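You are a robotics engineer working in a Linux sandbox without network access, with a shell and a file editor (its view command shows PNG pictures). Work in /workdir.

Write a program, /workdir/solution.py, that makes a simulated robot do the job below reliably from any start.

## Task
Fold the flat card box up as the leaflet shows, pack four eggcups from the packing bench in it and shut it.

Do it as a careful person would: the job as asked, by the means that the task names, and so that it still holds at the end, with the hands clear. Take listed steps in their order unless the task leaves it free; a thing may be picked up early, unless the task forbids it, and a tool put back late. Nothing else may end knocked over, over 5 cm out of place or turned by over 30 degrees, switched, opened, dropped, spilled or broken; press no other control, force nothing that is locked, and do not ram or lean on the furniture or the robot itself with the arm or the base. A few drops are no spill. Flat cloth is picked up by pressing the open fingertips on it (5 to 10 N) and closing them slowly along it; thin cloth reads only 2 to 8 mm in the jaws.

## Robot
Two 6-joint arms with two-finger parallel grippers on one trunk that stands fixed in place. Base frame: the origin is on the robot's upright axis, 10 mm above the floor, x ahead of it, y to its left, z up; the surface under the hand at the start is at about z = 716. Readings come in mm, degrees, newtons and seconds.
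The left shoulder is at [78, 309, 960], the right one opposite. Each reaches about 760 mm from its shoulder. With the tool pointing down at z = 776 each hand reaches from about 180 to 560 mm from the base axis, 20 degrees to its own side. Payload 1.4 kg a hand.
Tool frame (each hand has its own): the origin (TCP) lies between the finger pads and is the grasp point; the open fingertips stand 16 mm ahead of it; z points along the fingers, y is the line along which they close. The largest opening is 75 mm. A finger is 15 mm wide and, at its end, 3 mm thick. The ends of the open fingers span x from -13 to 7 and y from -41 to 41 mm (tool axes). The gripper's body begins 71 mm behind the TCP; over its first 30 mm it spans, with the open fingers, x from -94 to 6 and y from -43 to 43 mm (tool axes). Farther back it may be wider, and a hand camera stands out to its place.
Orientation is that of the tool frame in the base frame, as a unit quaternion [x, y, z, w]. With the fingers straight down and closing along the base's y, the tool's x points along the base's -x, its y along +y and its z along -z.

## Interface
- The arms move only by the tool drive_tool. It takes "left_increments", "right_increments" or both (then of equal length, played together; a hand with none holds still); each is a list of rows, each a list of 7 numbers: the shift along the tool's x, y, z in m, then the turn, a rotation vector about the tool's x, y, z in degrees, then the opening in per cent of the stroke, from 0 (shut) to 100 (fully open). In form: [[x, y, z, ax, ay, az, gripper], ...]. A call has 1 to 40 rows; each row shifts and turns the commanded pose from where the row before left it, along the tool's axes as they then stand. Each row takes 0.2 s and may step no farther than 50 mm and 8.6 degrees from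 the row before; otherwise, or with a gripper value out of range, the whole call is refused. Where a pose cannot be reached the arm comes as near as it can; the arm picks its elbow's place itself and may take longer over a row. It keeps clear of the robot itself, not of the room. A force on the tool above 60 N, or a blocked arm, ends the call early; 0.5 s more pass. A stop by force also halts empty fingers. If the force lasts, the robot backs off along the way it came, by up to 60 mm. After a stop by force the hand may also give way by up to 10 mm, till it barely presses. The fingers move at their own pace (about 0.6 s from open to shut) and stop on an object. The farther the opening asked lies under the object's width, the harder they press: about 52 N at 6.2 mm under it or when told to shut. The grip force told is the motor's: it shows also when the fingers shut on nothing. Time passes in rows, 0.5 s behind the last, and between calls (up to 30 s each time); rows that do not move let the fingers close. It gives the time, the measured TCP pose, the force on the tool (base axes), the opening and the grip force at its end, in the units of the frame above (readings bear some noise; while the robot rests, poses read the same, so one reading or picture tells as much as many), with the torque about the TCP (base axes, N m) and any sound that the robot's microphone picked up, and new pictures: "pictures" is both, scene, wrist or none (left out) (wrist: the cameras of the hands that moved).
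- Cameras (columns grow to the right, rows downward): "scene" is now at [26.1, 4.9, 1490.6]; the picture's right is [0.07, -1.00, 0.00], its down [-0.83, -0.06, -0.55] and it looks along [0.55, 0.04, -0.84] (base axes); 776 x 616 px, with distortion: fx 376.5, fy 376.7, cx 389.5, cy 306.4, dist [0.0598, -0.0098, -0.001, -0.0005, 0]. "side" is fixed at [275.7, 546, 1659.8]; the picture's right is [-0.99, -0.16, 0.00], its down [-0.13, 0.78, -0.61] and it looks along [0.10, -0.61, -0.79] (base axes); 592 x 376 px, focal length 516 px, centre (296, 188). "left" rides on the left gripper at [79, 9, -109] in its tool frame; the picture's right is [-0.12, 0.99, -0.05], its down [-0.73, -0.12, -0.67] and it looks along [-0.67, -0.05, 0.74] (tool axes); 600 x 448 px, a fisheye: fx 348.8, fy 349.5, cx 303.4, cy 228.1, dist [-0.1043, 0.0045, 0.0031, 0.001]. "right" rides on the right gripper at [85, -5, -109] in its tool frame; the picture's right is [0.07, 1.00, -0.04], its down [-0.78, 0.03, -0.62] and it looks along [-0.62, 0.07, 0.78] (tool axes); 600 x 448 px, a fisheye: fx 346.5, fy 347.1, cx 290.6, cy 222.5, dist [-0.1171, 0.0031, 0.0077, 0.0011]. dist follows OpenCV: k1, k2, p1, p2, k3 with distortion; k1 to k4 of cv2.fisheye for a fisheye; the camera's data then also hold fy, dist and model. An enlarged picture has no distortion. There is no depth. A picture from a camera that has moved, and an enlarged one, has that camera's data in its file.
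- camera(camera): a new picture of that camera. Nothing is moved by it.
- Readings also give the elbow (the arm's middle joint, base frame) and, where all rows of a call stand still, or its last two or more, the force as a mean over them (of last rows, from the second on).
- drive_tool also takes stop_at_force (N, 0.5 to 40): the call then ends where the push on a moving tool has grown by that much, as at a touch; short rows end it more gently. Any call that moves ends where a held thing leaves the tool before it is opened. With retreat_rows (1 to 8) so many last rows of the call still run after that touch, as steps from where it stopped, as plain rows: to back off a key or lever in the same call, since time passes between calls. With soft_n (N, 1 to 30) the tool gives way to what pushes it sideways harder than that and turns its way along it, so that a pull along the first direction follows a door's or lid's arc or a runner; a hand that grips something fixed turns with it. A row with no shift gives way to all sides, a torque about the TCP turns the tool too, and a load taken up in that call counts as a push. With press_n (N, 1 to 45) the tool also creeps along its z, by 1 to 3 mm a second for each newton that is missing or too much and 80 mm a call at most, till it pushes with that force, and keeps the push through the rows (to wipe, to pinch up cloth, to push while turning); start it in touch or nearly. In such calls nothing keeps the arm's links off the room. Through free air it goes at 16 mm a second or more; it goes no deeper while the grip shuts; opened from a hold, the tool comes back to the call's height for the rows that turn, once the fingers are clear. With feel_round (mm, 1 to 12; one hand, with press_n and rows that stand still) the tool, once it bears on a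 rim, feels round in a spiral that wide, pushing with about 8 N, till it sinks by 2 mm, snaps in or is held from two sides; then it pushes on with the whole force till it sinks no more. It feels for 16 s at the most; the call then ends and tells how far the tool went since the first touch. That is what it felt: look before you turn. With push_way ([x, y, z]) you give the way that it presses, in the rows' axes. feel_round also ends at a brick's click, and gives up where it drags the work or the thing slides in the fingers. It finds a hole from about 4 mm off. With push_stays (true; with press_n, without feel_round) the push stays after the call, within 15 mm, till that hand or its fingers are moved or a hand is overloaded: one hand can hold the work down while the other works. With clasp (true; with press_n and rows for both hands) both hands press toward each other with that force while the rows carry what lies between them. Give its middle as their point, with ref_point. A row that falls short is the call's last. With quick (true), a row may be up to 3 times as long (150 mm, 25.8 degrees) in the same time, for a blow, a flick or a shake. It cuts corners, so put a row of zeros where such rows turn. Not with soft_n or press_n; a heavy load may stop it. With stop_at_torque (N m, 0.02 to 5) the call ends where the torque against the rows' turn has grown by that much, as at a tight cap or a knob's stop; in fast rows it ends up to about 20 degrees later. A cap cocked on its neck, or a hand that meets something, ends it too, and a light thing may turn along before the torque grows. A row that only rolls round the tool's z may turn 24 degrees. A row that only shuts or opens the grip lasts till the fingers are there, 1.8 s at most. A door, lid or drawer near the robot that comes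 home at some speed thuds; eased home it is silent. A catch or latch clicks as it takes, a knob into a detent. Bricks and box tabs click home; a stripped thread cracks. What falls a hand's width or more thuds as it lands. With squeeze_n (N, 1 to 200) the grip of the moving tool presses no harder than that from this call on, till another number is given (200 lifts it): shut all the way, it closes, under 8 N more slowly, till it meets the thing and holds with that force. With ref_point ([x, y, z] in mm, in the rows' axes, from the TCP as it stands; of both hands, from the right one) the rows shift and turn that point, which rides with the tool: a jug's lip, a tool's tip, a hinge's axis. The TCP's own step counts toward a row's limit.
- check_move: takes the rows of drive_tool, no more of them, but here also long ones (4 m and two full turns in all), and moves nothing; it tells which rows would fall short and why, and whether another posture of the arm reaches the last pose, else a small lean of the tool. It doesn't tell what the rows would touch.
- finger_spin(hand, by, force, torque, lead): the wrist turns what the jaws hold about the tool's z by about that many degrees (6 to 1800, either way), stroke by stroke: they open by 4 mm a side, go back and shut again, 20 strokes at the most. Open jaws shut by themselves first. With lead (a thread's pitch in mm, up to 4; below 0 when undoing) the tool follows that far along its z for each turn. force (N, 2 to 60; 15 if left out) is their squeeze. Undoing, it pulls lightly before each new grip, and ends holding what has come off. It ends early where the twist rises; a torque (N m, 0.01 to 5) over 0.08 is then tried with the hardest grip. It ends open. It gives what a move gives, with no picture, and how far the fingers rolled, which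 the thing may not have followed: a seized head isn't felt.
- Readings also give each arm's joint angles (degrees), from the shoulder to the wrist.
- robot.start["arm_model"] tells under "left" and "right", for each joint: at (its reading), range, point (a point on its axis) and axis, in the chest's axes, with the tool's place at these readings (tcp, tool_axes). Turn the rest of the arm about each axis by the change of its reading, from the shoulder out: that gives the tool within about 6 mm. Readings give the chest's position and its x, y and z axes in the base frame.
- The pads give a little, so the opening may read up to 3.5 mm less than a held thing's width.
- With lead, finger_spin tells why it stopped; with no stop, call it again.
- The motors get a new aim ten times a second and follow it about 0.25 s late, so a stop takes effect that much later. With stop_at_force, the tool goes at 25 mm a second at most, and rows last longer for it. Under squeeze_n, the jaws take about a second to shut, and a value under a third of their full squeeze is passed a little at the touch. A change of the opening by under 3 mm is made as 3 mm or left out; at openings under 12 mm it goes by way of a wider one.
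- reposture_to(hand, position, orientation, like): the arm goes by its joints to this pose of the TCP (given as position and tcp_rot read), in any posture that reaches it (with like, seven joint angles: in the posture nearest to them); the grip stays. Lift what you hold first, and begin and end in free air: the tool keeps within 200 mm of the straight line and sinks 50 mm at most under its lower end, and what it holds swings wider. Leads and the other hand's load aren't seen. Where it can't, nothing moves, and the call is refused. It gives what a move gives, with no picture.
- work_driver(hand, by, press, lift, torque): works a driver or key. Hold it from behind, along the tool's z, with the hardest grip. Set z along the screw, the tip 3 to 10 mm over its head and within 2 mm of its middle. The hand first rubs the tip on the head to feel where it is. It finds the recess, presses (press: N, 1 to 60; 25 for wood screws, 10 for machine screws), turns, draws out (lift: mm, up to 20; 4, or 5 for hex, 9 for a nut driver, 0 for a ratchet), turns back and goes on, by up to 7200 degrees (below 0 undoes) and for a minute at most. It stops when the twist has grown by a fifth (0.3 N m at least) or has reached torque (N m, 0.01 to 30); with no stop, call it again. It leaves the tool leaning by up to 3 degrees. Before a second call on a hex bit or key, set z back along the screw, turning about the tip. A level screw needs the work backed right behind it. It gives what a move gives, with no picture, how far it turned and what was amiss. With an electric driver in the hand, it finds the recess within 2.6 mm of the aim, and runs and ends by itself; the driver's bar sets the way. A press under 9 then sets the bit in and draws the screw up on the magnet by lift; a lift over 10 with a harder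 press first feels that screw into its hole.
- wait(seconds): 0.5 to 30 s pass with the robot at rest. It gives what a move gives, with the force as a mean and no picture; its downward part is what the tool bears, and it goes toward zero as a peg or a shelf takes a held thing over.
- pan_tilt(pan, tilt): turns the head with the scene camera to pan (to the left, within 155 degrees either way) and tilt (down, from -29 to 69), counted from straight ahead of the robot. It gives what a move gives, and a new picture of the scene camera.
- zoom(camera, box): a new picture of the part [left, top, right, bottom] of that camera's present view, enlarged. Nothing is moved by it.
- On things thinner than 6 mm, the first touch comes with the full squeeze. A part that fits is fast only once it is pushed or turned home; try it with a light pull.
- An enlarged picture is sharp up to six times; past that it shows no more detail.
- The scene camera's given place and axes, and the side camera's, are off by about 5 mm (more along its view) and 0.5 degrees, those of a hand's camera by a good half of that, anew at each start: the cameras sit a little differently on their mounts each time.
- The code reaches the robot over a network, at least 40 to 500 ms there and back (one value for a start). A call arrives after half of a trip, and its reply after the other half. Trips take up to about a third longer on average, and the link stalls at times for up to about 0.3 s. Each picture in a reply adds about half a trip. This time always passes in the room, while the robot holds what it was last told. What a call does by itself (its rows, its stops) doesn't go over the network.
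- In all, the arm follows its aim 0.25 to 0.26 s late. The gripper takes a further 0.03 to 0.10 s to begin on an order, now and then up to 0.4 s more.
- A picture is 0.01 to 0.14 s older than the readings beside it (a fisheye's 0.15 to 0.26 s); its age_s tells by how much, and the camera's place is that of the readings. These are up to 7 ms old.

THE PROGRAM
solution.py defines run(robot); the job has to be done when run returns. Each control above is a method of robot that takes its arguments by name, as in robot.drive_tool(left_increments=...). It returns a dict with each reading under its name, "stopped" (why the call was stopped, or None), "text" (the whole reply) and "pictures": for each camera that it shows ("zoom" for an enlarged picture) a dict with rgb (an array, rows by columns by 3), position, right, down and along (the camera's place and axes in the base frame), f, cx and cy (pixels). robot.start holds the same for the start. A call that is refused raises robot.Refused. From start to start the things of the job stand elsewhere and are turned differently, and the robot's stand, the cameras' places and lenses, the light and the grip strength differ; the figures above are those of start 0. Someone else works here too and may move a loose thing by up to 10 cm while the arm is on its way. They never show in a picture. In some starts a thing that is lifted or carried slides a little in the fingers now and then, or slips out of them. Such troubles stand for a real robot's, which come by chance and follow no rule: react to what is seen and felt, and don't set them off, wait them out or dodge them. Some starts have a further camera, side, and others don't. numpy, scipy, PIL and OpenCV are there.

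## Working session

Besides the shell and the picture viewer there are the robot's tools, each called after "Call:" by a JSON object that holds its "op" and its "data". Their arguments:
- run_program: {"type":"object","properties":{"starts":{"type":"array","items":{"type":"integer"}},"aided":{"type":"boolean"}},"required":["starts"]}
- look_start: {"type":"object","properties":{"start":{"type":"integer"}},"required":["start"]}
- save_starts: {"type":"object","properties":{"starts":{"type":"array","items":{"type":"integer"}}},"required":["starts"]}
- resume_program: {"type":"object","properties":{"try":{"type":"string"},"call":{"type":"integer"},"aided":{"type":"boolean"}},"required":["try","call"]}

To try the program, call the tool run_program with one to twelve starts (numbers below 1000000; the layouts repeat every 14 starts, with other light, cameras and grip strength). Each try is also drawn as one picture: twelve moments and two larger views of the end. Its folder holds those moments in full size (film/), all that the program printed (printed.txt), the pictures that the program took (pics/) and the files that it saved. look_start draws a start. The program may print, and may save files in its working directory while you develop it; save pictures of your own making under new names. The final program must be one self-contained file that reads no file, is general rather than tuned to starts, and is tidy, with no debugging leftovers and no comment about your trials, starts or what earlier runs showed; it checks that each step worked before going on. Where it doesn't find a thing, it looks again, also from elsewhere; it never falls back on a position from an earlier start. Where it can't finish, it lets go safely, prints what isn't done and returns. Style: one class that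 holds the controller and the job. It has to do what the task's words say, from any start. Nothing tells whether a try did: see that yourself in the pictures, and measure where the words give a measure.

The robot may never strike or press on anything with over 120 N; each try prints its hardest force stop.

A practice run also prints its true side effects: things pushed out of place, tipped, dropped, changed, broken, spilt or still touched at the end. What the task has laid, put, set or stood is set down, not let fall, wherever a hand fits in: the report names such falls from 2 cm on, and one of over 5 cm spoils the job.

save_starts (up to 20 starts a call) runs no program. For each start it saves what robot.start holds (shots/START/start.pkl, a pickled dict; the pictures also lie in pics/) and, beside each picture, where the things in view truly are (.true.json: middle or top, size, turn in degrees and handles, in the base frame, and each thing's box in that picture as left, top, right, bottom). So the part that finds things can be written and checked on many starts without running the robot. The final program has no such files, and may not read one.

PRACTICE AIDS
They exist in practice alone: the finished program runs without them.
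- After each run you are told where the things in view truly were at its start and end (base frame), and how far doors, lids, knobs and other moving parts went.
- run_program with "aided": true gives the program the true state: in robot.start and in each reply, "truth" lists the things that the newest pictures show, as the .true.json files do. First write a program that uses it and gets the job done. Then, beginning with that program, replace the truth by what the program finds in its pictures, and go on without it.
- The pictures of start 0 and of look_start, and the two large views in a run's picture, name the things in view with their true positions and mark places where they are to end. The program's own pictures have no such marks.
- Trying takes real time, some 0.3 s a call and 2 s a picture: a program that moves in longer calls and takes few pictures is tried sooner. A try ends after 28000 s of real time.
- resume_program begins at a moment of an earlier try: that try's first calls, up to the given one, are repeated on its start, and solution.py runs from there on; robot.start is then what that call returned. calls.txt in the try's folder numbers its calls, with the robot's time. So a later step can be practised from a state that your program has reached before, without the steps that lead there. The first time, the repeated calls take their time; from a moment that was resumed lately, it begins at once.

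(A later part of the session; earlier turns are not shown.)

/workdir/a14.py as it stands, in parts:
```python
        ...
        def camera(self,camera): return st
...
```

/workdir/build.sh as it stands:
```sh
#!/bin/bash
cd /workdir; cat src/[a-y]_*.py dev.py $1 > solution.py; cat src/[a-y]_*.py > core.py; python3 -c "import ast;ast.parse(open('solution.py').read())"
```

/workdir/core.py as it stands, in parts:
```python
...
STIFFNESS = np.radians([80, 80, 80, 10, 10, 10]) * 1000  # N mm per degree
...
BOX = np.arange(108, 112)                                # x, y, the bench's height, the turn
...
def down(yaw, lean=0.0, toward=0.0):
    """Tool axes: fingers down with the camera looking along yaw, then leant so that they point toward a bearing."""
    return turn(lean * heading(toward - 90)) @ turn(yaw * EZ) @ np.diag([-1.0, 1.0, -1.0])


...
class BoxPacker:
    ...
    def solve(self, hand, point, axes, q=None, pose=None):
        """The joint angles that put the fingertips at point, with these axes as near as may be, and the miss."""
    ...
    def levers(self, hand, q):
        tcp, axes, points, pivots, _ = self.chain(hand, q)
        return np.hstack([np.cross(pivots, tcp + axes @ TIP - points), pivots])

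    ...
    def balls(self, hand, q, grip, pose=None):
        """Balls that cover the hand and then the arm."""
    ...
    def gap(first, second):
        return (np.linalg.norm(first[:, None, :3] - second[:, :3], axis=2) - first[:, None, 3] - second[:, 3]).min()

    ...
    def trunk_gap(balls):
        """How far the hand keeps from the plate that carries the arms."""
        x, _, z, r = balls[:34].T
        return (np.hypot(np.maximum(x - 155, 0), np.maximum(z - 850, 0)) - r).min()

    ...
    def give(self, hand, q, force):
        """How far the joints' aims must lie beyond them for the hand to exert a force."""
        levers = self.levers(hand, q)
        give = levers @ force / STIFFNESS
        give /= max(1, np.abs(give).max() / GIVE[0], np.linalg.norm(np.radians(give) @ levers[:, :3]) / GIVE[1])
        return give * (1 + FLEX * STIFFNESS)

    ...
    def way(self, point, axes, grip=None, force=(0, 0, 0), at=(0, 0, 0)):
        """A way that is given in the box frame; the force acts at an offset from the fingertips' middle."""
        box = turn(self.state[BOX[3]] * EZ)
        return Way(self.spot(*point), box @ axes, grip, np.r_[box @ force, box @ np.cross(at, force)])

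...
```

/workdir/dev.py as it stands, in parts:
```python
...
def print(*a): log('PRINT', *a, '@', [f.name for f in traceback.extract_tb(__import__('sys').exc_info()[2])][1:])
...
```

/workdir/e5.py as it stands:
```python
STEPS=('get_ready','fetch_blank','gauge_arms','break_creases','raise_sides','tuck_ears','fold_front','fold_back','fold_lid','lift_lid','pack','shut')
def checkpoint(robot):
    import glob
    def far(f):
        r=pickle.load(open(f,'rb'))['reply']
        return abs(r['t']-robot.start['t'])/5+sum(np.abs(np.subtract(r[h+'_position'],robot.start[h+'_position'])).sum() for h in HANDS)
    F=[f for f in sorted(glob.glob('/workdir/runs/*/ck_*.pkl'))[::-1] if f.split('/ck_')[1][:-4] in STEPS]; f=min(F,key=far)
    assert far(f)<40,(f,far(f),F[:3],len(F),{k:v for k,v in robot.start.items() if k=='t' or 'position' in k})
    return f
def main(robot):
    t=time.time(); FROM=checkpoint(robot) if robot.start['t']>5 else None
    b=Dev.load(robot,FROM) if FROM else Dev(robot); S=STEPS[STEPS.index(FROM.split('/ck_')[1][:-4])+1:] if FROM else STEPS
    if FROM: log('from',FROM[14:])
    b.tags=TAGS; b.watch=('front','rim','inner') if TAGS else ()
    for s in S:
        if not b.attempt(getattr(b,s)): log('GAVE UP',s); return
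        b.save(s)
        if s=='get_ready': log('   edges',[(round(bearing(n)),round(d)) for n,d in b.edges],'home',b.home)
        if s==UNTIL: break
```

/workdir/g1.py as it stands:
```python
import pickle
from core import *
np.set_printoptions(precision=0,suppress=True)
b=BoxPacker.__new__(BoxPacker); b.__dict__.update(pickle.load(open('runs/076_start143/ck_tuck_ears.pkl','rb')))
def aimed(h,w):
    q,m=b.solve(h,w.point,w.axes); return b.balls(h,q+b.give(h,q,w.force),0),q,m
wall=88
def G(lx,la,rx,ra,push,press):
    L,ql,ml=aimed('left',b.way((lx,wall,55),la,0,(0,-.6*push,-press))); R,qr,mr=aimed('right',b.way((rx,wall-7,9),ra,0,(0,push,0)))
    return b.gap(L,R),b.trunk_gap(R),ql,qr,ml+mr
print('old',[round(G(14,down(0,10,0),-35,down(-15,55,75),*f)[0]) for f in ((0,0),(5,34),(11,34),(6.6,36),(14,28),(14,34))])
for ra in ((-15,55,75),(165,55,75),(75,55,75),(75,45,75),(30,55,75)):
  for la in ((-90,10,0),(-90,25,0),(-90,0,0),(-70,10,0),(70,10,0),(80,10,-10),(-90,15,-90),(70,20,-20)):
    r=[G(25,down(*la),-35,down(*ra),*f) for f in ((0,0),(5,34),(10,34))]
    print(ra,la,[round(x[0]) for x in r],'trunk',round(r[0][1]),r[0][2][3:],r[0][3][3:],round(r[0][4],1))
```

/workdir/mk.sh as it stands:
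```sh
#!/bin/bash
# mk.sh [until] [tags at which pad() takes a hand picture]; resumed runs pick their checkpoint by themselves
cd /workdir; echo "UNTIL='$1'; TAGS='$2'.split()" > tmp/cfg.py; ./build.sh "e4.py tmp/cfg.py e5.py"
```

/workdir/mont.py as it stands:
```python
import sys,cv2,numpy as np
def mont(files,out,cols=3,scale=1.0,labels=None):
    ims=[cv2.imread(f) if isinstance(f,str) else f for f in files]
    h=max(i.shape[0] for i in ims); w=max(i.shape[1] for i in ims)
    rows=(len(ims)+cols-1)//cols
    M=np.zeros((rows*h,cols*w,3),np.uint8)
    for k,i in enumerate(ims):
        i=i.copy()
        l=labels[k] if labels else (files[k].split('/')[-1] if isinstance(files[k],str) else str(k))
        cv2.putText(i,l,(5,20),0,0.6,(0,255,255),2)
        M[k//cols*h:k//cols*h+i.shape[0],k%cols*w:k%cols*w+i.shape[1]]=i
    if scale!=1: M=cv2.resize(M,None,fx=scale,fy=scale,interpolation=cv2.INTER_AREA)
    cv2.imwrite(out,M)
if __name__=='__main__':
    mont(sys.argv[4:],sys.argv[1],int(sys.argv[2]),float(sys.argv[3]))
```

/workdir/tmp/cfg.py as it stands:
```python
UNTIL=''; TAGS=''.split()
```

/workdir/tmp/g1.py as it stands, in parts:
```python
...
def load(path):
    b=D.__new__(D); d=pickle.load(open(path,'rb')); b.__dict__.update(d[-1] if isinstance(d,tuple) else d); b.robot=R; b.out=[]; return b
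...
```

View /workdir/tmp/a.png

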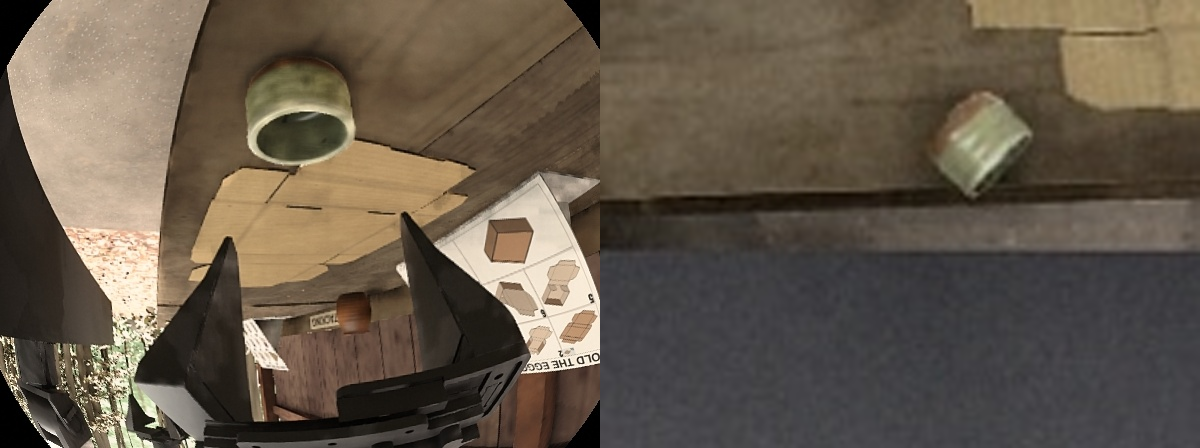

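```bash
cd /workdir && cat > solution.py <<'EOF'
import numpy as np, cv2
from scipy.spatial.transform import Rotation
def run(robot):
    f=open('log.txt','w'); r=robot.start
    def show(r,n):
        p=robot.camera(camera='left'); cv2.imwrite('q%02d.jpg'%n,p['pictures']['left']['rgb'][...,::-1])
        c=min((t for t in p.get('truth',[]) if t['name']=='eggcup'),key=lambda t:np.linalg.norm(np.subtract(t['centre'],r['left_position'])))
        print(n,r['left_position'],r['left_opening'],r['left_grasp_force'],r['stopped'],c['centre'],c.get('tilt'),c.get('size'),file=f,flush=True)
    show(r,0); print(Rotation.from_quat(r['left_tcp_rot']).as_matrix().round(2),file=f)
    for n,(d,k) in enumerate([(.005,1),(.005,1),(.01,1),(.013,4),(0,10)]):
        R=Rotation.from_quat(r['left_tcp_rot']).as_matrix()
        r=robot.drive_tool(left_increments=[[*(R.T@[0,0,d]),0,0,0,0]]*k); show(r,n+1)
EOF
```

```text
(no output)
```

Call:
{"op": "resume_program", "data": {"try": "101_start161", "call": 65, "aided": true}}

```text
start 161: the program ran to its end; ended at 165 s after 11 calls; force stops 0; side effects: eggcup was let fall 3 cm into its place; picture: runs/102_start161/film.png
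truly, at the start (base frame, mm): flat card box middle [410.0, -264.0, 732.0], turned -178.0 degrees; eggcup middle [476.0, -15.0, 748.0], turned 152.0 degrees; flat card box inside top [410.0, -265.0, 733.0], turned -178.0 degrees; eggcup middle [283.0, -34.0, 748.0], turned 6.0 degrees; eggcup middle [377.0, 135.0, 748.0], turned 31.0 degrees; eggcup middle [589.0, 118.0, 748.0], turned -136.0 degrees; flat card box right front ear middle [299.0, -156.0, 732.0], turned to -0.0 degrees (shut 90.0, open 0.0); flat card box front wall middle [405.0, -151.0, 732.0], turned to -0.0 degrees (shut 90.0, open 0.0); flat card box right side middle [303.0, -268.0, 732.0], turned to -0.0 degrees (shut 90.0, open 0.0); flat card box wall top middle [404.0, -122.0, 732.0], turned to -0.0 degrees (shut 90.0, open 0.0); flat card box inner wall middle [403.0, -94.0, 732.0], turned to -0.0 degrees (shut 90.0, open 0.0); flat card box left front ear middle [512.0, -147.0, 732.0], turned to -0.0 degrees (shut 90.0, open 0.0); flat card box left side middle [517.0, -259.0, 732.0], turned to -0.0 degrees (shut 90.0, open 0.0); flat card box right back ear middle [308.0, -380.0, 732.0], turned to 0.0 degrees (shut 90.0, open 0.0); flat card box back wall middle [415.0, -376.0, 732.0], turned to -0.0 degrees (shut 90.0, open 0.0); flat card box left back ear middle [522.0, -371.0, 732.0], turned to 0.0 degrees (shut 90.0, open 0.0)
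truly, at the end (base frame, mm): flat card box middle [410.0, -264.0, 732.0], turned -178.0 degrees; eggcup middle [593.0, 299.0, 748.0], turned -178.0 degrees; flat card box inside top [410.0, -265.0, 733.0], turned -178.0 degrees; eggcup middle [596.0, 220.0, 748.0], turned 45.0 degrees; eggcup middle [232.0, -24.0, 755.0], turned 99.0 degrees; eggcup middle [589.0, 118.0, 748.0], turned -136.0 degrees; flat card box right front ear middle [299.0, -156.0, 732.0], turned to -0.0 degrees (shut 90.0, open 0.0); flat card box inner wall middle [403.0, -94.0, 732.0], turned to -0.0 degrees (shut 90.0, open 0.0); flat card box wall top middle [404.0, -122.0, 732.0], turned to -0.0 degrees (shut 90.0, open 0.0); flat card box front wall middle [405.0, -151.0, 732.0], turned to -0.0 degrees (shut 90.0, open 0.0); flat card box right side middle [303.0, -268.0, 732.0], turned to -0.0 degrees (shut 90.0, open 0.0); flat card box left front ear middle [512.0, -147.0, 732.0], turned to -0.0 degrees (shut 90.0, open 0.0); flat card box right lid wing middle [323.0, -490.0, 732.0], turned to 0.0 degrees (shut 90.0, open 0.0); flat card box right back ear middle [308.0, -380.0, 732.0], turned to 0.0 degrees (shut 90.0, open 0.0); flat card box lid flap middle [424.0, -585.0, 732.0], turned to 0.0 degrees (shut 90.0, open 0.0); flat card box lid middle [420.0, -483.0, 732.0], turned to 0.0 degrees (shut 90.0, open 0.0)
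truly, parts that move: flat card box right front ear turns from 90 (shut) to 0 (open) degrees: -0 at the start, -0 to -0 on the way, -0 at the end; flat card box front wall turns from 90 (shut) to 0 (open) degrees: -0 at the start, -0 to -0 on the way, -0 at the end; flat card box right side turns from 90 (shut) to 0 (open) degrees: -0 at the start, -0 to -0 on the way, -0 at the end; flat card box wall top turns from 90 (shut) to 0 (open) degrees: -0 at the start, -0 to -0 on the way, -0 at the end; flat card box inner wall turns from 90 (shut) to 0 (open) degrees: -0 at the start, -0 to -0 on the way, -0 at the end; flat card box left front ear turns from 90 (shut) to 0 (open) degrees: -0 at the start, -0 to -0 on the way, -0 at the end; flat card box left side turns from 90 (shut) to 0 (open) degrees: -0 at the start, -0 to -0 on the way, -0 at the end; flat card box right back ear turns from 90 (shut) to 0 (open) degrees: 0 at the start, 0 to 0 on the way, 0 at the end
```

```bash
cd /workdir && cat runs/102*/log.txt; ./py mont.py tmp/a.png 3 0.7 runs/102*/q0[035].jpg
```

```text
0 [283.9, -31.5, 751.9] 49.5 16.7 None [282.0, -35.0, 748.0] 0 [50.0, 50.0, 35.0]
[[-0.42  0.86  0.29]
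 [ 0.69  0.52 -0.51]
 [-0.59 -0.01 -0.81]]
1 [284.0, -31.2, 752.1] 49.5 16.4 None [281.0, -34.0, 748.0] 0 [50.0, 50.0, 35.0]
2 [280.9, -26.8, 753.3] 49.5 16.1 None [278.0, -30.0, 749.0] 1 [50.0, 50.0, 35.0]
3 [281.3, -25.3, 763.2] 49.5 16.0 None [278.0, -29.0, 758.0] 2 [50.0, 50.0, 35.0]
4 [281.3, -24.8, 816.0] 34.3 0.1 stopped in row 4 (left hand): the held thing left the tool; the commanded pose is now the measured one [232.0, -24.0, 755.0] 93 [50.0, 50.0, 35.0]
5 [281.0, -25.1, 816.2] 0.0 23.0 None [232.0, -24.0, 755.0] 93 [50.0, 50.0, 35.0]
```

View /workdir/tmp/a.png

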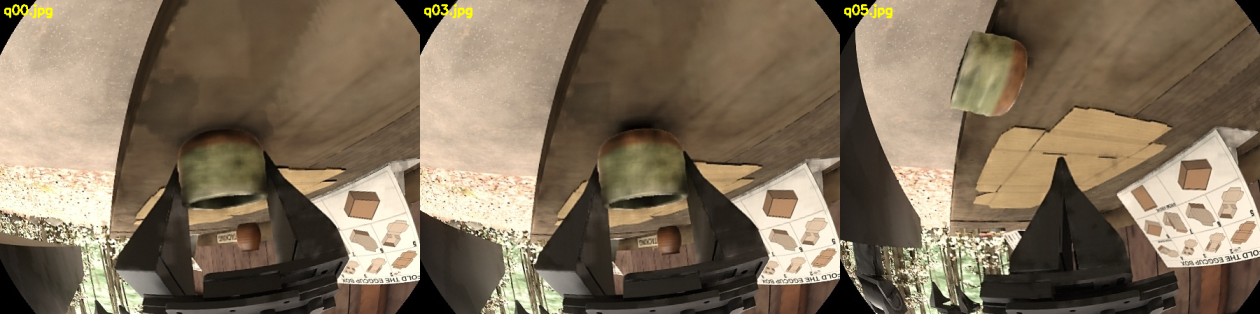

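```bash
cd /workdir && sed -i 's/\[(.005,1),(.005,1),(.01,1),(.013,4),(0,10)\]/[(0,4),(.013,7),(0,10)]/; s/0,0,0,0\]\]\*k)/0,0,0,0]]*k,squeeze_n=7)/' solution.py && grep -n squeeze solution.py
```

```text
12:        r=robot.drive_tool(left_increments=[[*(R.T@[0,0,d]),0,0,0,0]]*k,squeeze_n=7); show(r,n+1)
```

Call:
{"op": "resume_program", "data": {"try": "101_start161", "call": 65, "aided": true}}

```text
start 161: the program ran to its end; ended at 163 s after 7 calls; force stops 0; side effects: eggcup is still touched; picture: runs/103_start161/film.png
truly, at the start (base frame, mm): flat card box middle [410.0, -264.0, 732.0], turned -178.0 degrees; eggcup middle [476.0, -15.0, 748.0], turned 152.0 degrees; flat card box inside top [410.0, -265.0, 733.0], turned -178.0 degrees; eggcup middle [283.0, -34.0, 748.0], turned 6.0 degrees; eggcup middle [377.0, 135.0, 748.0], turned 31.0 degrees; eggcup middle [589.0, 118.0, 748.0], turned -136.0 degrees; flat card box right front ear middle [299.0, -156.0, 732.0], turned to -0.0 degrees (shut 90.0, open 0.0); flat card box front wall middle [405.0, -151.0, 732.0], turned to -0.0 degrees (shut 90.0, open 0.0); flat card box right side middle [303.0, -268.0, 732.0], turned to -0.0 degrees (shut 90.0, open 0.0); flat card box wall top middle [404.0, -122.0, 732.0], turned to -0.0 degrees (shut 90.0, open 0.0); flat card box inner wall middle [403.0, -94.0, 732.0], turned to -0.0 degrees (shut 90.0, open 0.0); flat card box left front ear middle [512.0, -147.0, 732.0], turned to -0.0 degrees (shut 90.0, open 0.0); flat card box left side middle [517.0, -259.0, 732.0], turned to -0.0 degrees (shut 90.0, open 0.0); flat card box right back ear middle [308.0, -380.0, 732.0], turned to 0.0 degrees (shut 90.0, open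 0.0); flat card box back wall middle [415.0, -376.0, 732.0], turned to -0.0 degrees (shut 90.0, open 0.0); flat card box left back ear middle [522.0, -371.0, 732.0], turned to 0.0 degrees (shut 90.0, open 0.0)
truly, at the end (base frame, mm): flat card box middle [410.0, -264.0, 732.0], turned -178.0 degrees; eggcup middle [593.0, 299.0, 748.0], turned -178.0 degrees; flat card box inside top [410.0, -265.0, 733.0], turned -178.0 degrees; eggcup middle [596.0, 220.0, 748.0], turned 45.0 degrees; eggcup middle [277.0, -29.0, 826.0], turned 6.0 degrees; eggcup middle [589.0, 118.0, 748.0], turned -136.0 degrees; flat card box right front ear middle [299.0, -156.0, 732.0], turned to -0.0 degrees (shut 90.0, open 0.0); flat card box inner wall middle [403.0, -94.0, 732.0], turned to -0.0 degrees (shut 90.0, open 0.0); flat card box wall top middle [404.0, -122.0, 732.0], turned to -0.0 degrees (shut 90.0, open 0.0); flat card box front wall middle [405.0, -151.0, 732.0], turned to -0.0 degrees (shut 90.0, open 0.0); flat card box right side middle [303.0, -268.0, 732.0], turned to -0.0 degrees (shut 90.0, open 0.0); flat card box right lid wing middle [323.0, -490.0, 732.0], turned to 0.0 degrees (shut 90.0, open 0.0); flat card box left front ear middle [512.0, -147.0, 732.0], turned to -0.0 degrees (shut 90.0, open 0.0); flat card box right back ear middle [308.0, -380.0, 732.0], turned to 0.0 degrees (shut 90.0, open 0.0); flat card box lid flap middle [424.0, -585.0, 732.0], turned to 0.0 degrees (shut 90.0, open 0.0); flat card box lid middle [420.0, -483.0, 732.0], turned to 0.0 degrees (shut 90.0, open 0.0)
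truly, parts that move: flat card box right front ear turns from 90 (shut) to 0 (open) degrees: -0 at the start, -0 to -0 on the way, -0 at the end; flat card box front wall turns from 90 (shut) to 0 (open) degrees: -0 at the start, -0 to -0 on the way, -0 at the end; flat card box right side turns from 90 (shut) to 0 (open) degrees: -0 at the start, -0 to -0 on the way, -0 at the end; flat card box wall top turns from 90 (shut) to 0 (open) degrees: -0 at the start, -0 to -0 on the way, -0 at the end; flat card box inner wall turns from 90 (shut) to 0 (open) degrees: -0 at the start, -0 to -0 on the way, -0 at the end; flat card box left front ear turns from 90 (shut) to 0 (open) degrees: -0 at the start, -0 to -0 on the way, -0 at the end; flat card box left side turns from 90 (shut) to 0 (open) degrees: -0 at the start, -0 to -0 on the way, -0 at the end; flat card box right back ear turns from 90 (shut) to 0 (open) degrees: 0 at the start, 0 to 0 on the way, 0 at the end
```

```bash
cd /workdir && cat runs/103*/log.txt
```

```text
0 [283.9, -31.5, 751.9] 49.5 16.7 None [282.0, -35.0, 748.0] 0 [50.0, 50.0, 35.0]
[[-0.42  0.86  0.29]
 [ 0.69  0.52 -0.51]
 [-0.59 -0.01 -0.81]]
1 [283.8, -31.6, 751.9] 49.8 7.2 None [281.0, -35.0, 748.0] 0 [50.0, 50.0, 35.0]
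2 [280.3, -24.8, 831.1] 49.8 6.9 None [277.0, -29.0, 826.0] 2 [50.0, 50.0, 35.0]
3 [280.1, -24.5, 831.4] 49.8 7.4 None [277.0, -29.0, 826.0] 2 [50.0, 50.0, 35.0]
```

```bash
cd /workdir
cat > solution.py <<'EOF'
import numpy as np, cv2
from scipy.spatial.transform import Rotation
def run(robot):
    f=open('log.txt','w'); r=robot.start
    def show(r,n):
        p=robot.camera(camera='right'); cv2.imwrite('q%02d.jpg'%n,p['pictures']['right']['rgb'][...,::-1])
        print(n,r['left_position'],r['left_contact_force'],r['stopped'],[l for l in r['text'].split('\n') if 'heard' in l or 'reach' in l],[(t['name'][14:],t['now']) for t in p['truth'] if 'now' in t and ('wall' in t['name'] or 'side' in t['name'])],file=f,flush=True)
    show(r,0)
    cv2.imwrite('ql.jpg',robot.camera(camera='left')['pictures']['left']['rgb'][...,::-1])
    for n,(d,k) in enumerate([(.005,4),(.005,4),(.005,4),(0,10)]):
        R=Rotation.from_quat(r['left_tcp_rot']).as_matrix()
        r=robot.drive_tool(left_increments=[[*(R.T@[0,0,-d]),0,0,0,0]]*k+[[0]*7]*5); show(r,n+1)
EOF
```

```text
(no output)
```

Call:
{"op": "resume_program", "data": {"try": "101_start172", "call": 472, "aided": true}}

```text
start 172: the program ran to its end; ended at 1258 s after 10 calls; force stops 1, the hardest at 66 N; side effects: cup box roll is still touched; cup box inner is still touched; picture: runs/104_start172/film.png
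truly, at the start (base frame, mm): flat card box middle [351.0, -161.0, 718.0], turned 171.0 degrees; eggcup middle [532.0, 34.0, 735.0], turned -174.0 degrees; flat card box inside top [351.0, -163.0, 720.0], turned 171.0 degrees; eggcup middle [316.0, 134.0, 735.0], turned 69.0 degrees; eggcup middle [448.0, 103.0, 735.0], turned 138.0 degrees; eggcup middle [262.0, 31.0, 735.0], turned -32.0 degrees; flat card box right side middle [245.0, -144.0, 718.0], turned to -0.0 degrees (shut 90.0, open 0.0); flat card box front wall middle [369.0, -50.0, 718.0], turned to -0.0 degrees (shut 90.0, open 0.0); flat card box right front ear middle [263.0, -33.0, 718.0], turned to -0.0 degrees (shut 90.0, open 0.0); flat card box wall top middle [373.0, -22.0, 718.0], turned to -0.0 degrees (shut 90.0, open 0.0); flat card box back wall middle [334.0, -272.0, 718.0], turned to -0.0 degrees (shut 90.0, open 0.0); flat card box right back ear middle [228.0, -255.0, 718.0], turned to 0.0 degrees (shut 90.0, open 0.0); flat card box inner wall middle [377.0, 7.0, 718.0], turned to -0.0 degrees (shut 90.0, open 0.0); flat card box left side middle [457.0, -178.0, 718.0], turned to -0.0 degrees (shut 90.0, open 0.0); flat card box left front ear middle [474.0, -66.0, 718.0], turned to -0.0 degrees (shut 90.0, open 0.0); flat card box left back ear middle [440.0, -288.0, 718.0], turned to 0.0 degrees (shut 90.0, open 0.0)
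truly, at the end (base frame, mm): flat card box middle [391.0, -6.0, 718.0], turned 178.0 degrees; eggcup middle [331.0, 363.0, 735.0], turned -129.0 degrees; flat card box inside top [391.0, -7.0, 720.0], turned 178.0 degrees; eggcup middle [587.0, 299.0, 735.0], turned 152.0 degrees; eggcup middle [589.0, 227.0, 735.0], turned 82.0 degrees; eggcup middle [587.0, 150.0, 735.0], turned 14.0 degrees; flat card box right front ear middle [343.0, 80.0, 743.0], turned to 90.0 degrees (shut 90.0, open 0.0); flat card box wall top middle [394.0, 77.0, 769.0], turned to 92.3 degrees (shut 90.0, open 0.0); flat card box front wall middle [394.0, 81.0, 744.0], turned to 90.5 degrees (shut 90.0, open 0.0); flat card box inner wall middle [394.0, 74.0, 744.0], turned to 88.2 degrees (shut 90.0, open 0.0); flat card box right side middle [310.0, -3.0, 744.0], turned to 91.4 degrees (shut 90.0, open 0.0); flat card box left front ear middle [446.0, 76.0, 743.0], turned to 90.0 degrees (shut 90.0, open 0.0); flat card box left side middle [472.0, -9.0, 744.0], turned to 91.4 degrees (shut 90.0, open 0.0); flat card box right back ear middle [336.0, -90.0, 743.0], turned to 83.9 degrees (shut 90.0, open 0.0); flat card box back wall middle [387.0, -118.0, 718.0], turned to -0.0 degrees (shut 90.0, open 0.0); flat card box left back ear middle [441.0, -95.0, 743.0], turned to 80.8 degrees (shut 90.0, open 0.0)
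truly, parts that move: flat card box right side turns from 90 (shut) to 0 (open) degrees: -0 at the start, -0 to 158 on the way, 91.4 at the end; flat card box front wall turns from 90 (shut) to 0 (open) degrees: -0 at the start, -0.1 to 90.6 on the way, 90.5 at the end; flat card box right front ear turns from 90 (shut) to 0 (open) degrees: -0 at the start, -69.2 to 145.4 on the way, 90 at the end; flat card box wall top turns from 90 (shut) to 0 (open) degrees: -0 at the start, -0 to 93.7 on the way, 92.3 at the end; flat card box back wall turns from 90 (shut) to 0 (open) degrees: -0 at the start, -0.8 to 0.2 on the way, -0 at the end; flat card box right back ear turns from 90 (shut) to 0 (open) degrees: 0 at the start, -69.1 to 145.3 on the way, 83.9 at the end; flat card box inner wall turns from 90 (shut) to 0 (open) degrees: -0 at the start, -0 to 130.1 on the way, 88.2 at the end; flat card box left side turns from 90 (shut) to 0 (open) degrees: -0 at the start, -0 to 154 on the way, 91.4 at the end
```

```bash
cd /workdir && cat runs/104*/log.txt; ./py mont.py tmp/a.png 2 1 runs/104*/q00.jpg runs/104*/ql.jpg
```

```text
0 [349.2, 96.4, 774.7] [-0.8, 4.3, 32.5] None [] [('wall top', 70.9), ('inner wall', 109.2), ('front wall', 89.9), ('right side', 91.7), ('left side', 91.7), ('back wall', 0.0)]
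1 [348.8, 95.3, 771.7] [-7.4, 9.7, 49.1] None ['heard: click, click'] [('wall top', 93.7), ('inner wall', 86.7), ('front wall', 90.6), ('right side', 91.5), ('left side', 91.4), ('back wall', 0.0)]
2 [357.7, 87.6, 779.4] [-0.5, 1.4, 3.0] stopped in row 3 (left hand): the force on the tool passed its limit at 66 N (the readings are from after the stop); the commanded pose is now the measured one [] [('wall top', 92.4), ('inner wall', 86.8), ('front wall', 89.5), ('right side', 91.5), ('left side', 91.4), ('back wall', -0.0)]
3 [367.3, 82.7, 777.7] [-2.6, 2.2, 12.1] None [] [('wall top', 92.3), ('front wall', 90.5), ('inner wall', 88.2), ('right side', 91.4), ('left side', 91.4), ('back wall', -0.0)]
4 [367.4, 82.7, 777.7] [-3.2, 3.3, 12.5] None [] [('wall top', 92.3), ('front wall', 90.5), ('inner wall', 88.2), ('right side', 91.4), ('left side', 91.4), ('back wall', -0.0)]
```

View /workdir/tmp/a.png

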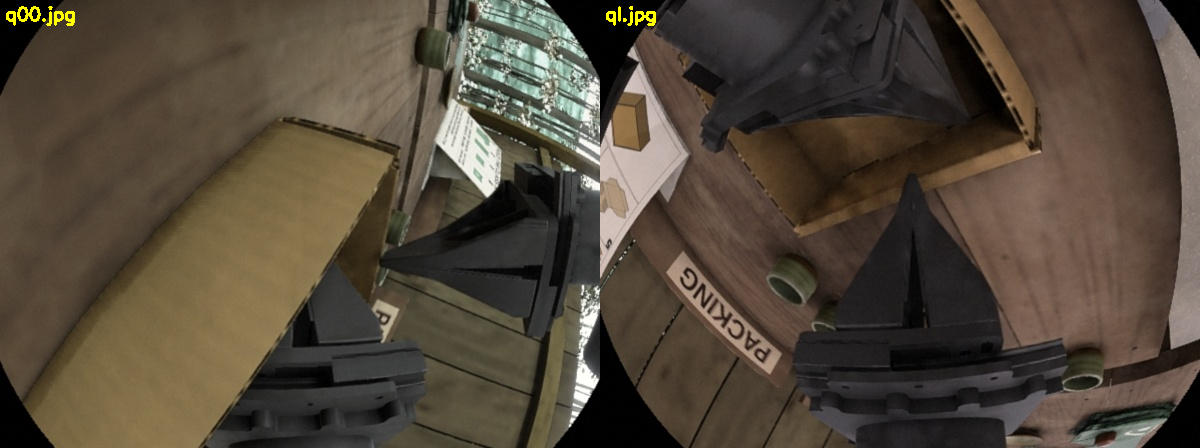

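```bash
cd /workdir; cat tmp/g1.py; cat feas.py; cat src/b_kin.py
```

```text
import feas,glob,re
from feas import *
def load(path):
    b=D.__new__(D); d=pickle.load(open(path,'rb')); b.__dict__.update(d[-1] if isinstance(d,tuple) else d); b.robot=R; b.out=[]; return b
if __name__=='__main__':
  for d in sorted(glob.glob('/workdir/runs/086_*')+glob.glob('/workdir/runs/082_*')+glob.glob('/workdir/runs/076_*')):
    L=open(d+'/log.txt').read(); m=re.search(r'\. (\d+) s 0.*\n.*s 4 (.*?) g ',L)
    if not m: continue
    n=int(m[1]); f=max(p for p in glob.glob(d+'/p???.pkl') if int(p[-7:-4])<n)
    b=load(f); rec=[]
    def play(tracks,**o):
        BoxPacker.play(b,tracks,**o)
        B=[b.balls(h,b.goal[h],b.grip[h],b.true_pose(h,b.goal[h])) for h in HANDS]
        G=np.linalg.norm(B[0][:,None,:3]-B[1][:,:3],axis=2)-B[0][:,None,3]-B[1][:,3]
        A=b.balls('right',b.goal['right']+b.give('right',b.goal['right'],b.force['right']),0)
        rec.append('g%.0f%s a%.0f q%s'%(G.min(),np.unravel_index(G.argmin(),G.shape),b.gap(B[0],A),b.goal['left'].round()))
    b.play=play; b.roll_hem('left')
    p,A=b.tip('right',b.goal['right'])
    print(d[-12:],m[2],'R',b.local(p)[:2].round(),A[:,2].round(2)*10); print('     ',*[r.replace('np.int64','') for r in rec[-4:-2]])
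  print(b.model['left']['range'].T)
"""dry feasibility of the folding steps at work poses"""
import os,sys,pickle,numpy as np,traceback
os.chdir('/workdir/tmp/dry'); open('log.txt','w').close(); sys.path.insert(0,'/workdir')
import solution as S
from solution import *
from builtins import print
start=pickle.load(open('/workdir/shots/4/start.pkl','rb'))
V=os.environ.get("V")
class R: start=start; Refused=KeyError
S.print=lambda *a: D.out.append(a) or print("PRINT",*a)
class D(BoxPacker):
    out=[]; foot=[]
    def call(b,control,**k):
        r=dict(start,stopped=None,text='heard: click')
        for h in HANDS:
            t,A=b.chain(h,b.goal[h])[:2]; r[h+'_position']=t; r[h+'_tcp_rot']=Rotation.from_matrix(A).as_quat(); r[h+'_joint angles']=np.insert(b.goal[h],2,0); r[h+"_opening"]=max(2,b.grip[h])
        b.reply=r; b.clicks+=1; return r
    def posture(b,h): return b.goal[h]
    def settle(b,h): b.aim[h],b.goal[h],b.force[h]=b.read_pose(h),b.joints(h),FREE
    def pad(b,t,*a):
        if t[:2]=='a ' and os.environ.get('M'): b.out.append(t[2:])
    def overview(b): pass
    def is_shut(b): b.k=getattr(b,"k",0)+1; return b.k>1
    def shoot(b,*a): pass
    def measure(b,*a): return True
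    def seek_cups(b):
        for h in HANDS: b.retire(h)
    def clear_cups(b): pass
    def look(b,folds={},*p):
        for n,v in folds.items(): b.state[FOLD[n]]=v
        return 100
    def choose(b,h,o,w,*a):
        o=BoxPacker.choose(b,h,o,w,*a); m=b.margin(h,w(o),b.obstacles(),*a[1:])
        if V and a[1:] and a[1] is not None: b.out.append("H%d/%d/%d"%o)
        if m<2: b.out.append('%s:%.0f%s'%(traceback.extract_stack()[-2].name[:7],m,'' if m<-50 else 'jebxta'[b.rooms.argmin()]))
        return o
    def play(b,tracks,**o):
        n=len(next(iter(tracks.values()))); g=tg=99
        for k in list(range(0,n,3))+[n-1]:
            B=[b.balls(h,*(tracks[h][k][:2] if h in tracks else (b.goal[h],b.grip[h]))) for h in HANDS]
            g=min(g,b.gap(*B)); tg=min(tg,*map(b.trunk_gap,B))
            for p in np.vstack(B):
                d=p[2]-b.state[BOX[2]]-42
                if d<p[3]: b.foot.append((*b.local(p[:3])[:2],np.sqrt(p[3]**2-max(d,0)**2)))
        if g<8 or tg<8: b.out.append('%s:G%.0f/T%.0f'%([f.name for f in traceback.extract_stack() if f.name not in('play','move','visit','swing','rise','both')][-1][:7],g,tg))
        d=max(np.abs(b.levers(h,q)@f/STIFFNESS).max() for h in tracks for q,_,f in tracks[h])
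        if d>30: b.out.append('%s:D%.0f'%([f.name for f in traceback.extract_stack() if f.name not in('play','move','visit','swing','rise','both')][-1][:7],d))
        d=min(b.trunk_gap(b.balls(h,q+b.give(h,q,f),g)) for h in tracks for q,g,f in tracks[h])
        if d<28: b.out.append('%s:AIM%.0f'%([f.name for f in traceback.extract_stack() if f.name not in('play','move','visit','swing','rise','both')][-1][:7],d))
        BoxPacker.play(b,tracks,**o)
def go(x,y,th,steps=('fetch_blank','break_creases','raise_sides','tuck_ears','fold_front','fold_back','fold_lid','lift_lid','shut')):
    b=D(R); b.out=[]; b.state[BOX]=(x,y,722,th); b.home=np.array([x,y,th]); b.edges=[(heading(7),float(os.environ.get("E",200)))]
    for h in HANDS: b.retire(h)
    for s in steps:
        try: getattr(b,s)()
        except RuntimeError as e: b.out.append('FAIL '+s+' '+str(e)[4:9]); b.force={h:FREE for h in HANDS}
    print(x,y,th,*b.out,flush=True); return b
if __name__=='__main__':
    for a in sys.argv[1:]: b=go(*map(float,a.split(',')))
    np.save('foot.npy',np.array(D.foot))
    # ------------------------------------------------------------------ kinematics

    def chain(self, hand, q, flaws=None):
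        """TCP and tool axes, then each joint's point and axis and each link's turn, at joint angles q."""
        m = self.model[hand]
        axes, shift, points, pivots, links = np.eye(3), np.zeros(3), [], [], []
        for i, (point, axis) in enumerate(zip(m["point"], m["axis"])):
            points.append(axes @ point + shift)
            pivots.append(axes @ axis)
            links.append(axes)
            step = turn(axis * (q[i] - m["at"][i]))
            if flaws is not None:
                shift = shift + axes @ flaws[i, :3]
                step = turn(flaws[i, 3:]) @ step
            shift, axes = shift + axes @ (point - step @ point), axes @ step
        return axes @ m["tcp"] + shift, axes @ m["axes"], np.array(points), np.array(pivots), links

    def weight_torques(self, hand, q):
        """Roughly what the arm's own weight loads its three pitch joints with, in N m."""
        _, axes, points, pivots, _ = self.chain(hand, q)
        centres = np.array([points[1] + points[2], points[2] + points[3], points[3] + points[5],
                            2 * points[5] + 40 * axes[:, 2]]) / 2
        weights, outward = np.array([14.0, 10.0, 8.0, 7.0]), skew(pivots[1]) @ EZ
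        return np.array([weights[j:] @ ((centres[j:] - points[j + 1]) @ outward) for j in range(3)]) / 1000

    def true_pose(self, hand, q):
        """Where the TCP truly is at readings q, by the estimate of the arm's errors."""
        errors = self.state[ARM[hand]]
        bent = q + errors[:6]
        bent[1:4] += errors[6:9] * self.weight_torques(hand, q)
        return self.chain(hand, bent, errors[9:].reshape(6, 6))[:2]

    def error_slopes(self, hand, q, point):
        """How a point that rides on the tool shifts and turns with each of the arm's errors (6 by 45)."""
        _, _, points, pivots, links = self.chain(hand, q)
        joints = np.vstack([np.radians(np.cross(pivots, point - points)).T, pivots.T])
        blocks = [joints, joints[:, 1:4] * self.weight_torques(hand, q)]
        for origin, link in zip(points, links):
            blocks.append(np.block([[link, -np.radians(skew(point - origin)) @ link], [np.zeros((3, 3)), link]]))
        return np.hstack(blocks)

    def solve(self, hand, point, axes, q=None, pose=None):
        """The joint angles that put the fingertips at point, with these axes as near as may be, and the miss."""
        m = self.model[hand]
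        low, high = (m["range"] + (0 if pose else (4, -4))).T
        if q is None:
            way = bearing(point - m["point"][0])
            roll = (way - bearing(np.cross(axes[:, 1], EZ) - axes[:, 0]) + 180) % 360 - 180
            q = np.array([way * m["axis"][0, 2], 45, 90, 40, 90, np.clip(roll, -110, 110) * m["axis"][0, 2]])
        for _ in range(25):
            tcp, now = (pose or self.true_pose)(hand, q)[:2]
            tip = tcp + now @ TIP
            miss = np.r_[point - tip, 30 * np.radians(turn_vector(axes @ now.T))]
            if np.linalg.norm(miss) < 0.02:
                break
            _, _, points, pivots, _ = self.chain(hand, q)
            slopes = np.vstack([np.cross(pivots, tip - points).T, 30 * pivots.T])
            for _ in range(3):
                step = np.degrees(np.linalg.solve(slopes.T @ slopes + np.eye(6), slopes.T @ miss))
                stuck = np.where(step < 0, q <= low, q >= high) & (step != 0)
                if not stuck.any():
                    break
                slopes[:, stuck] = 0
            last, q = q, np.clip(q + step / max(1, np.abs(step).max() / 25), low, high)
            if np.abs(q - last).max() < 0.003:
                break
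        return q, float(np.linalg.norm(miss))

    def read_pose(self, hand):
        return np.array(self.reply[hand + "_position"]), Rotation.from_quat(self.reply[hand + "_tcp_rot"]).as_matrix()

    def joints(self, hand):
        """The joints' readings, made finer by the reading of the tool's pose."""
        tcp, axes = self.read_pose(hand)
        rough = np.array(self.reply[hand + "_joint angles"])[JOINTS]
        return self.solve(hand, tcp + axes @ TIP, axes, rough, self.chain)[0]

    def posture(self, hand):
        """The joint angles without what the load has added to their readings."""
        return self.joints(hand) - FLEX * STIFFNESS * self.strain(hand)

    def tip(self, hand, q=None):
        """Where the fingertips truly are, and the tool's axes."""
        tcp, axes = self.true_pose(hand, self.posture(hand) if q is None else q)
        return tcp + axes @ TIP, axes

    def levers(self, hand, q):
        tcp, axes, points, pivots, _ = self.chain(hand, q)
        return np.hstack([np.cross(pivots, tcp + axes @ TIP - points), pivots])

    def strain(self, hand):
        """How far each joint is behind what it was told."""
        q, (tcp, axes) = self.joints(hand), self.aim[hand]
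        return self.solve(hand, tcp + axes @ TIP, axes, q, self.chain)[0] - q

    def felt(self, hand):
        """The force that the fingertips exert, from how far the soft joints have given way."""
        q, force = self.joints(hand), self.force[hand]
        give = self.levers(hand, q) / STIFFNESS[:, None]
        more = self.strain(hand) - self.slack_slopes(hand, q) @ self.slack[hand][0] - give @ force
        return force[:3] + np.linalg.lstsq(give[:, :3] / LAG[:, None], more / LAG, rcond=None)[0]

    @staticmethod
    def tool_balls(grip):
        """Balls (x, y, z, radius) that cover a hand in its tool frame: 24 for the gripper, then camera and wrist."""
        finger = [(0, 1, 10, 6), (-3, 2, -2, 8), (-3, 5, -18, 10), (-22, 5, -18, 10), (-6, 10, -36, 13),
                  (-34, 8, -36, 13), (-8, 12, -58, 16), (-44, 12, -58, 16), (-80, 12, -60, 16)]
        return np.array([(x, s * (y + grip / 2), z, r) for s in (1, -1) for x, y, z, r in finger]
                        + [(x, y, -82, 24) for x in (-10, -44, -78) for y in (-27, 27)]
                        + [(87, 0, -120, 24), (50, 0, -122, 12), (25, 0, -122, 12), (0, 0, -122, 12),
                           (-44, 0, -110, 34), (-44, 0, -145, 34), (-44, 0, -178, 34)], float)

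    def hang(self, axes):
        """How far the lowest part of a hand with these axes hangs below the middle of its fingertips."""
        balls = self.tool_balls(STROKE)
        return (balls[:, 3] - (balls[:, :3] - TIP) @ axes[2]).max()

    def balls(self, hand, q, grip, pose=None):
        """Balls that cover the hand and then the arm."""
        tcp, axes, points, pivots, _ = self.chain(hand, q)
        tcp, axes = pose or (tcp, axes)
        tool = self.tool_balls(grip)
        tool[:, :3] = tcp + tool[:, :3] @ axes.T
        neck = tcp + axes @ [-44, 0, -206]
        ahead = pivots[4] * np.sign(pivots[4] @ (points[4] - neck))
        above = np.cross(unit(points[3] - points[2]), pivots[2])
        arm = [(*neck + 30 * ahead, 36), (*neck + 65 * ahead, 40), (*(points[3] + points[4]) / 2, 36)]
        arm += [(*points[3] + t * (points[2] + 60 * above - points[3]), 43) for t in np.linspace(0, 1, 8)]
        arm += [(*points[2] + t * (points[1] - points[2]), 48) for t in np.linspace(0, 1, 7)]
        return np.vstack([tool, arm])

    @staticmethod
    def gap(first, second):
        return (np.linalg.norm(first[:, None, :3] - second[:, :3], axis=2) - first[:, None, 3] - second[:, 3]).min()

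    @staticmethod
    def trunk_gap(balls):
        """How far the hand keeps from the plate that carries the arms."""
        x, _, z, r = balls[:34].T
        return (np.hypot(np.maximum(x - 155, 0), np.maximum(z - 850, 0)) - r).min()
```

```bash
cd /workdir && grep -h -A1 "out of reach" runs/101_start17[36]/log.txt | cut -c1-330 | grep '>>'; cat > tmp/l1.py <<'EOF'
import sys; sys.path.insert(0,'/workdir/tmp')
from g1 import *
for s in (172,173,176,175,180):
    b=load('/workdir/runs/101_start%d/ck_tuck_ears.pkl'%s); wall=80
    st=b.way((-35, wall -5, 10), down(-15, 55, 75), 0, (0, 4, 0)); qr=b.solve('right',*st[:2])[0]
    Br=b.balls('right',qr,0); Ar=b.balls('right',qr+b.give('right',qr,st.force),0)
    print(s,b.state[BOX])
    for (x,yaw,lean,tw),F in [((-20,62,20,-28),(0,-2.5,-32)),((-20,62,20,-28),(0,-2.5,-48)),((-20,62,20,-28),(6,-6,-48)),((-20,62,20,-28),(0,-8,-48)),((-20,62,10,-28),(0,-4,-48)),((0,62,20,-28),(0,-4,-48))]:
        w=b.way((x, wall - 3, 55), down(yaw,lean,tw), 0, F); q,m=b.solve('left',*w[:2]); L=b.levers('left',q); g=L@w.force/STIFFNESS
        a=q+b.give('left',q,w.force); A=b.balls('left',a,0)
        print('  ',x,yaw,lean,tw,F,'q',q.round(),'give',g.round(),'off %.0f'%np.linalg.norm(np.radians(g)@L[:,:3]),'gap %.0f aimgap %.0f trunk %.0f'%(b.gap(b.balls('left',q,0),Br),b.gap(A,Ar),b.trunk_gap(A)))
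print(b.model['left']['range'].T)
EOF
./py tmp/l1.py
```

```text
   >> 474 left hand out of reach, approached as far as the arm can: row 11 (row 11: the arm would meet the robot's body; short by 4.0 mm and 1.0 degrees)
   >> 474 heard: click, click
   >> 446 left hand out of reach, approached as far as the arm can: row 11 (row 11: the arm would meet the robot's body; short by 4.0 mm and 1.0 degrees)
   >> 446 heard: click, clickTraceback (most recent call last):
  File "/workdir/tmp/l1.py", line 2, in <module>
    from g1 import *
  File "/workdir/tmp/g1.py", line 1, in <module>
    import feas,glob,re
  File "/workdir/feas.py", line 11, in <module>
    class D(BoxPacker):
            ^^^^^^^^^
NameError: name 'BoxPacker' is not defined
```

```bash
cd /workdir && ./mk.sh && ./py tmp/l1.py
```

```text
172 [386.9 -11.5 720.5   2. ]
   -20 62 20 -28 (0, -2.5, -32) q [ 31.  25. 128.  11.  92.  94.] give [ 1.  8.  5. 12.  4. -2.] off 149 gap 30 aimgap 40 trunk 36
   -20 62 20 -28 (0, -2.5, -48) q [ 31.  25. 128.  11.  92.  94.] give [ 1. 12.  8. 19.  7. -3.] off 231 gap 30 aimgap 56 trunk 19
   -20 62 20 -28 (6, -6, -48) q [ 31.  25. 128.  11.  92.  94.] give [ 0. 11.  6.  9.  8. -1.] off 165 gap 30 aimgap 46 trunk 35
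   -20 62 20 -28 (0, -8, -48) q [ 31.  25. 128.  11.  92.  94.] give [ 2. 12.  7. 15.  3. -3.] off 200 gap 30 aimgap 51 trunk 15
   -20 62 10 -28 (0, -4, -48) q [ 31.  30. 115.  28.  91.  94.] give [ 1. 12.  7.  6.  7. -1.] off 160 gap 31 aimgap 29 trunk 53
   0 62 20 -28 (0, -4, -48) q [ 30.  27. 123.  13.  92.  92.] give [ 1. 12.  8. 18.  7. -3.] off 229 gap 34 aimgap 46 trunk 38
173 [370.5  -3.4 718.3   0.4]
   -20 62 20 -28 (0, -2.5, -32) q [ 33.  20. 134.   3.  90.  94.] give [ 1.  8.  6. 17.  5. -3.] off 177 gap 33 aimgap 65 trunk 7
   -20 62 20 -28 (0, -2.5, -48) q [ 33.  20. 134.   3.  90.  94.] give [ 1. 12.  9. 26.  9. -4.] off 272 gap 33 aimgap 68 trunk 5
   -20 62 20 -28 (6, -6, -48) q [ 33.  20. 134.   3.  90.  94.] give [ 0. 11.  6. 17. 10. -3.] off 207 gap 33 aimgap 66 trunk 10
   -20 62 20 -28 (0, -8, -48) q [ 33.  20. 134.   3.  90.  94.] give [ 2. 12.  8. 22.  5. -4.] off 242 gap 33 aimgap 66 trunk 1
   -20 62 10 -28 (0, -4, -48) q [ 32.  25. 122.  20.  89.  94.] give [ 1. 12.  8. 13.  9. -2.] off 201 gap 32 aimgap 49 trunk 25
   0 62 20 -28 (0, -4, -48) q [ 31.  23. 130.   4.  89.  92.] give [ 1. 12.  9. 25.  8. -4.] off 270 gap 39 aimgap 57 trunk 23
176 [387.1 -14.5 730.2   2.2]
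   -20 62 20 -28 (0, -2.5, -32) q [ 35.  20. 130.   7.  96.  97.] give [ 1.  8.  6. 17.  2. -3.] off 182 gap 28 aimgap 51 trunk 12
   -20 62 20 -28 (0, -2.5, -48) q [ 35.  20. 130.   7.  96.  97.] give [ 1. 12.  9. 27.  4. -4.] off 281 gap 28 aimgap 52 trunk 12
   -20 62 20 -28 (6, -6, -48) q [ 35.  20. 130.   7.  96.  97.] give [ 0. 12.  7. 17.  6. -3.] off 216 gap 28 aimgap 50 trunk 18
   -20 62 20 -28 (0, -8, -48) q [ 35.  20. 130.   7.  96.  97.] give [ 2. 12.  8. 22.  0. -4.] off 249 gap 28 aimgap 49 trunk 8
   -20 62 10 -28 (0, -4, -48) q [ 34.  25. 118.  24.  94.  97.] give [ 1. 12.  8. 14.  5. -2.] off 206 gap 27 aimgap 32 trunk 32
   0 62 20 -28 (0, -4, -48) q [ 33.  23. 126.   8.  95.  96.] give [ 1. 13.  9. 25.  4. -4.] off 278 gap 35 aimgap 38 trunk 31
175 [407.5  -8.1 731.1   0.4]
   -20 62 20 -28 (0, -2.5, -32) q [ 28.  25. 122.  15.  89.  89.] give [ 1.  8.  6. 13.  6. -2.] off 160 gap 23 aimgap 34 trunk 56
   -20 62 20 -28 (0, -2.5, -48) q [ 28.  25. 122.  15.  89.  89.] give [ 1. 13.  9. 20. 10. -3.] off 246 gap 23 aimgap 45 trunk 45
   -20 62 20 -28 (6, -6, -48) q [ 28.  25. 122.  15.  89.  89.] give [ 0. 12.  7. 10. 11. -2.] off 183 gap 23 aimgap 44 trunk 51
   -20 62 20 -28 (0, -8, -48) q [ 28.  25. 122.  15.  89.  89.] give [ 2. 12.  8. 16.  5. -3.] off 219 gap 23 aimgap 40 trunk 41
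   -20 62 10 -28 (0, -4, -48) q [ 28.  31. 109.  32.  89.  89.] give [ 1. 13.  8.  7. 10. -1.] off 177 gap 24 aimgap 26 trunk 70
   0 62 20 -28 (0, -4, -48) q [ 27.  28. 117.  17.  88.  88.] give [ 1. 13.  9. 19.  9. -3.] off 245 gap 28 aimgap 35 trunk 64
180 [392.5 -13.4 737.7  -0.1]
   -20 62 20 -28 (0, -2.5, -32) q [ 30.  23. 125.  15.  90.  90.] give [ 1.  8.  6. 12.  6. -2.] off 155 gap 22 aimgap 25 trunk 39
   -20 62 20 -28 (0, -2.5, -48) q [ 30.  23. 125.  15.  90.  90.] give [ 1. 12.  9. 19. 10. -3.] off 238 gap 22 aimgap 40 trunk 26
   -20 62 20 -28 (6, -6, -48) q [ 30.  23. 125.  15.  90.  90.] give [ 0. 11.  6. 10. 10. -2.] off 176 gap 22 aimgap 37 trunk 36
   -20 62 20 -28 (0, -8, -48) q [ 30.  23. 125.  15.  90.  90.] give [ 2. 12.  8. 16.  5. -3.] off 211 gap 22 aimgap 36 trunk 21
   -20 62 10 -28 (0, -4, -48) q [ 30.  28. 112.  32.  89.  90.] give [ 1. 12.  7.  6.  9. -1.] off 168 gap 23 aimgap 18 trunk 55
   0 62 20 -28 (0, -4, -48) q [ 29.  26. 120.  16.  89.  88.] give [ 1. 13.  8. 18.  9. -3.] off 237 gap 27 aimgap 29 trunk 45
[[-148.  -88.   20.  -88.    2. -118.]
 [ 173.  118.  175.   88.  178.  118.]]
```

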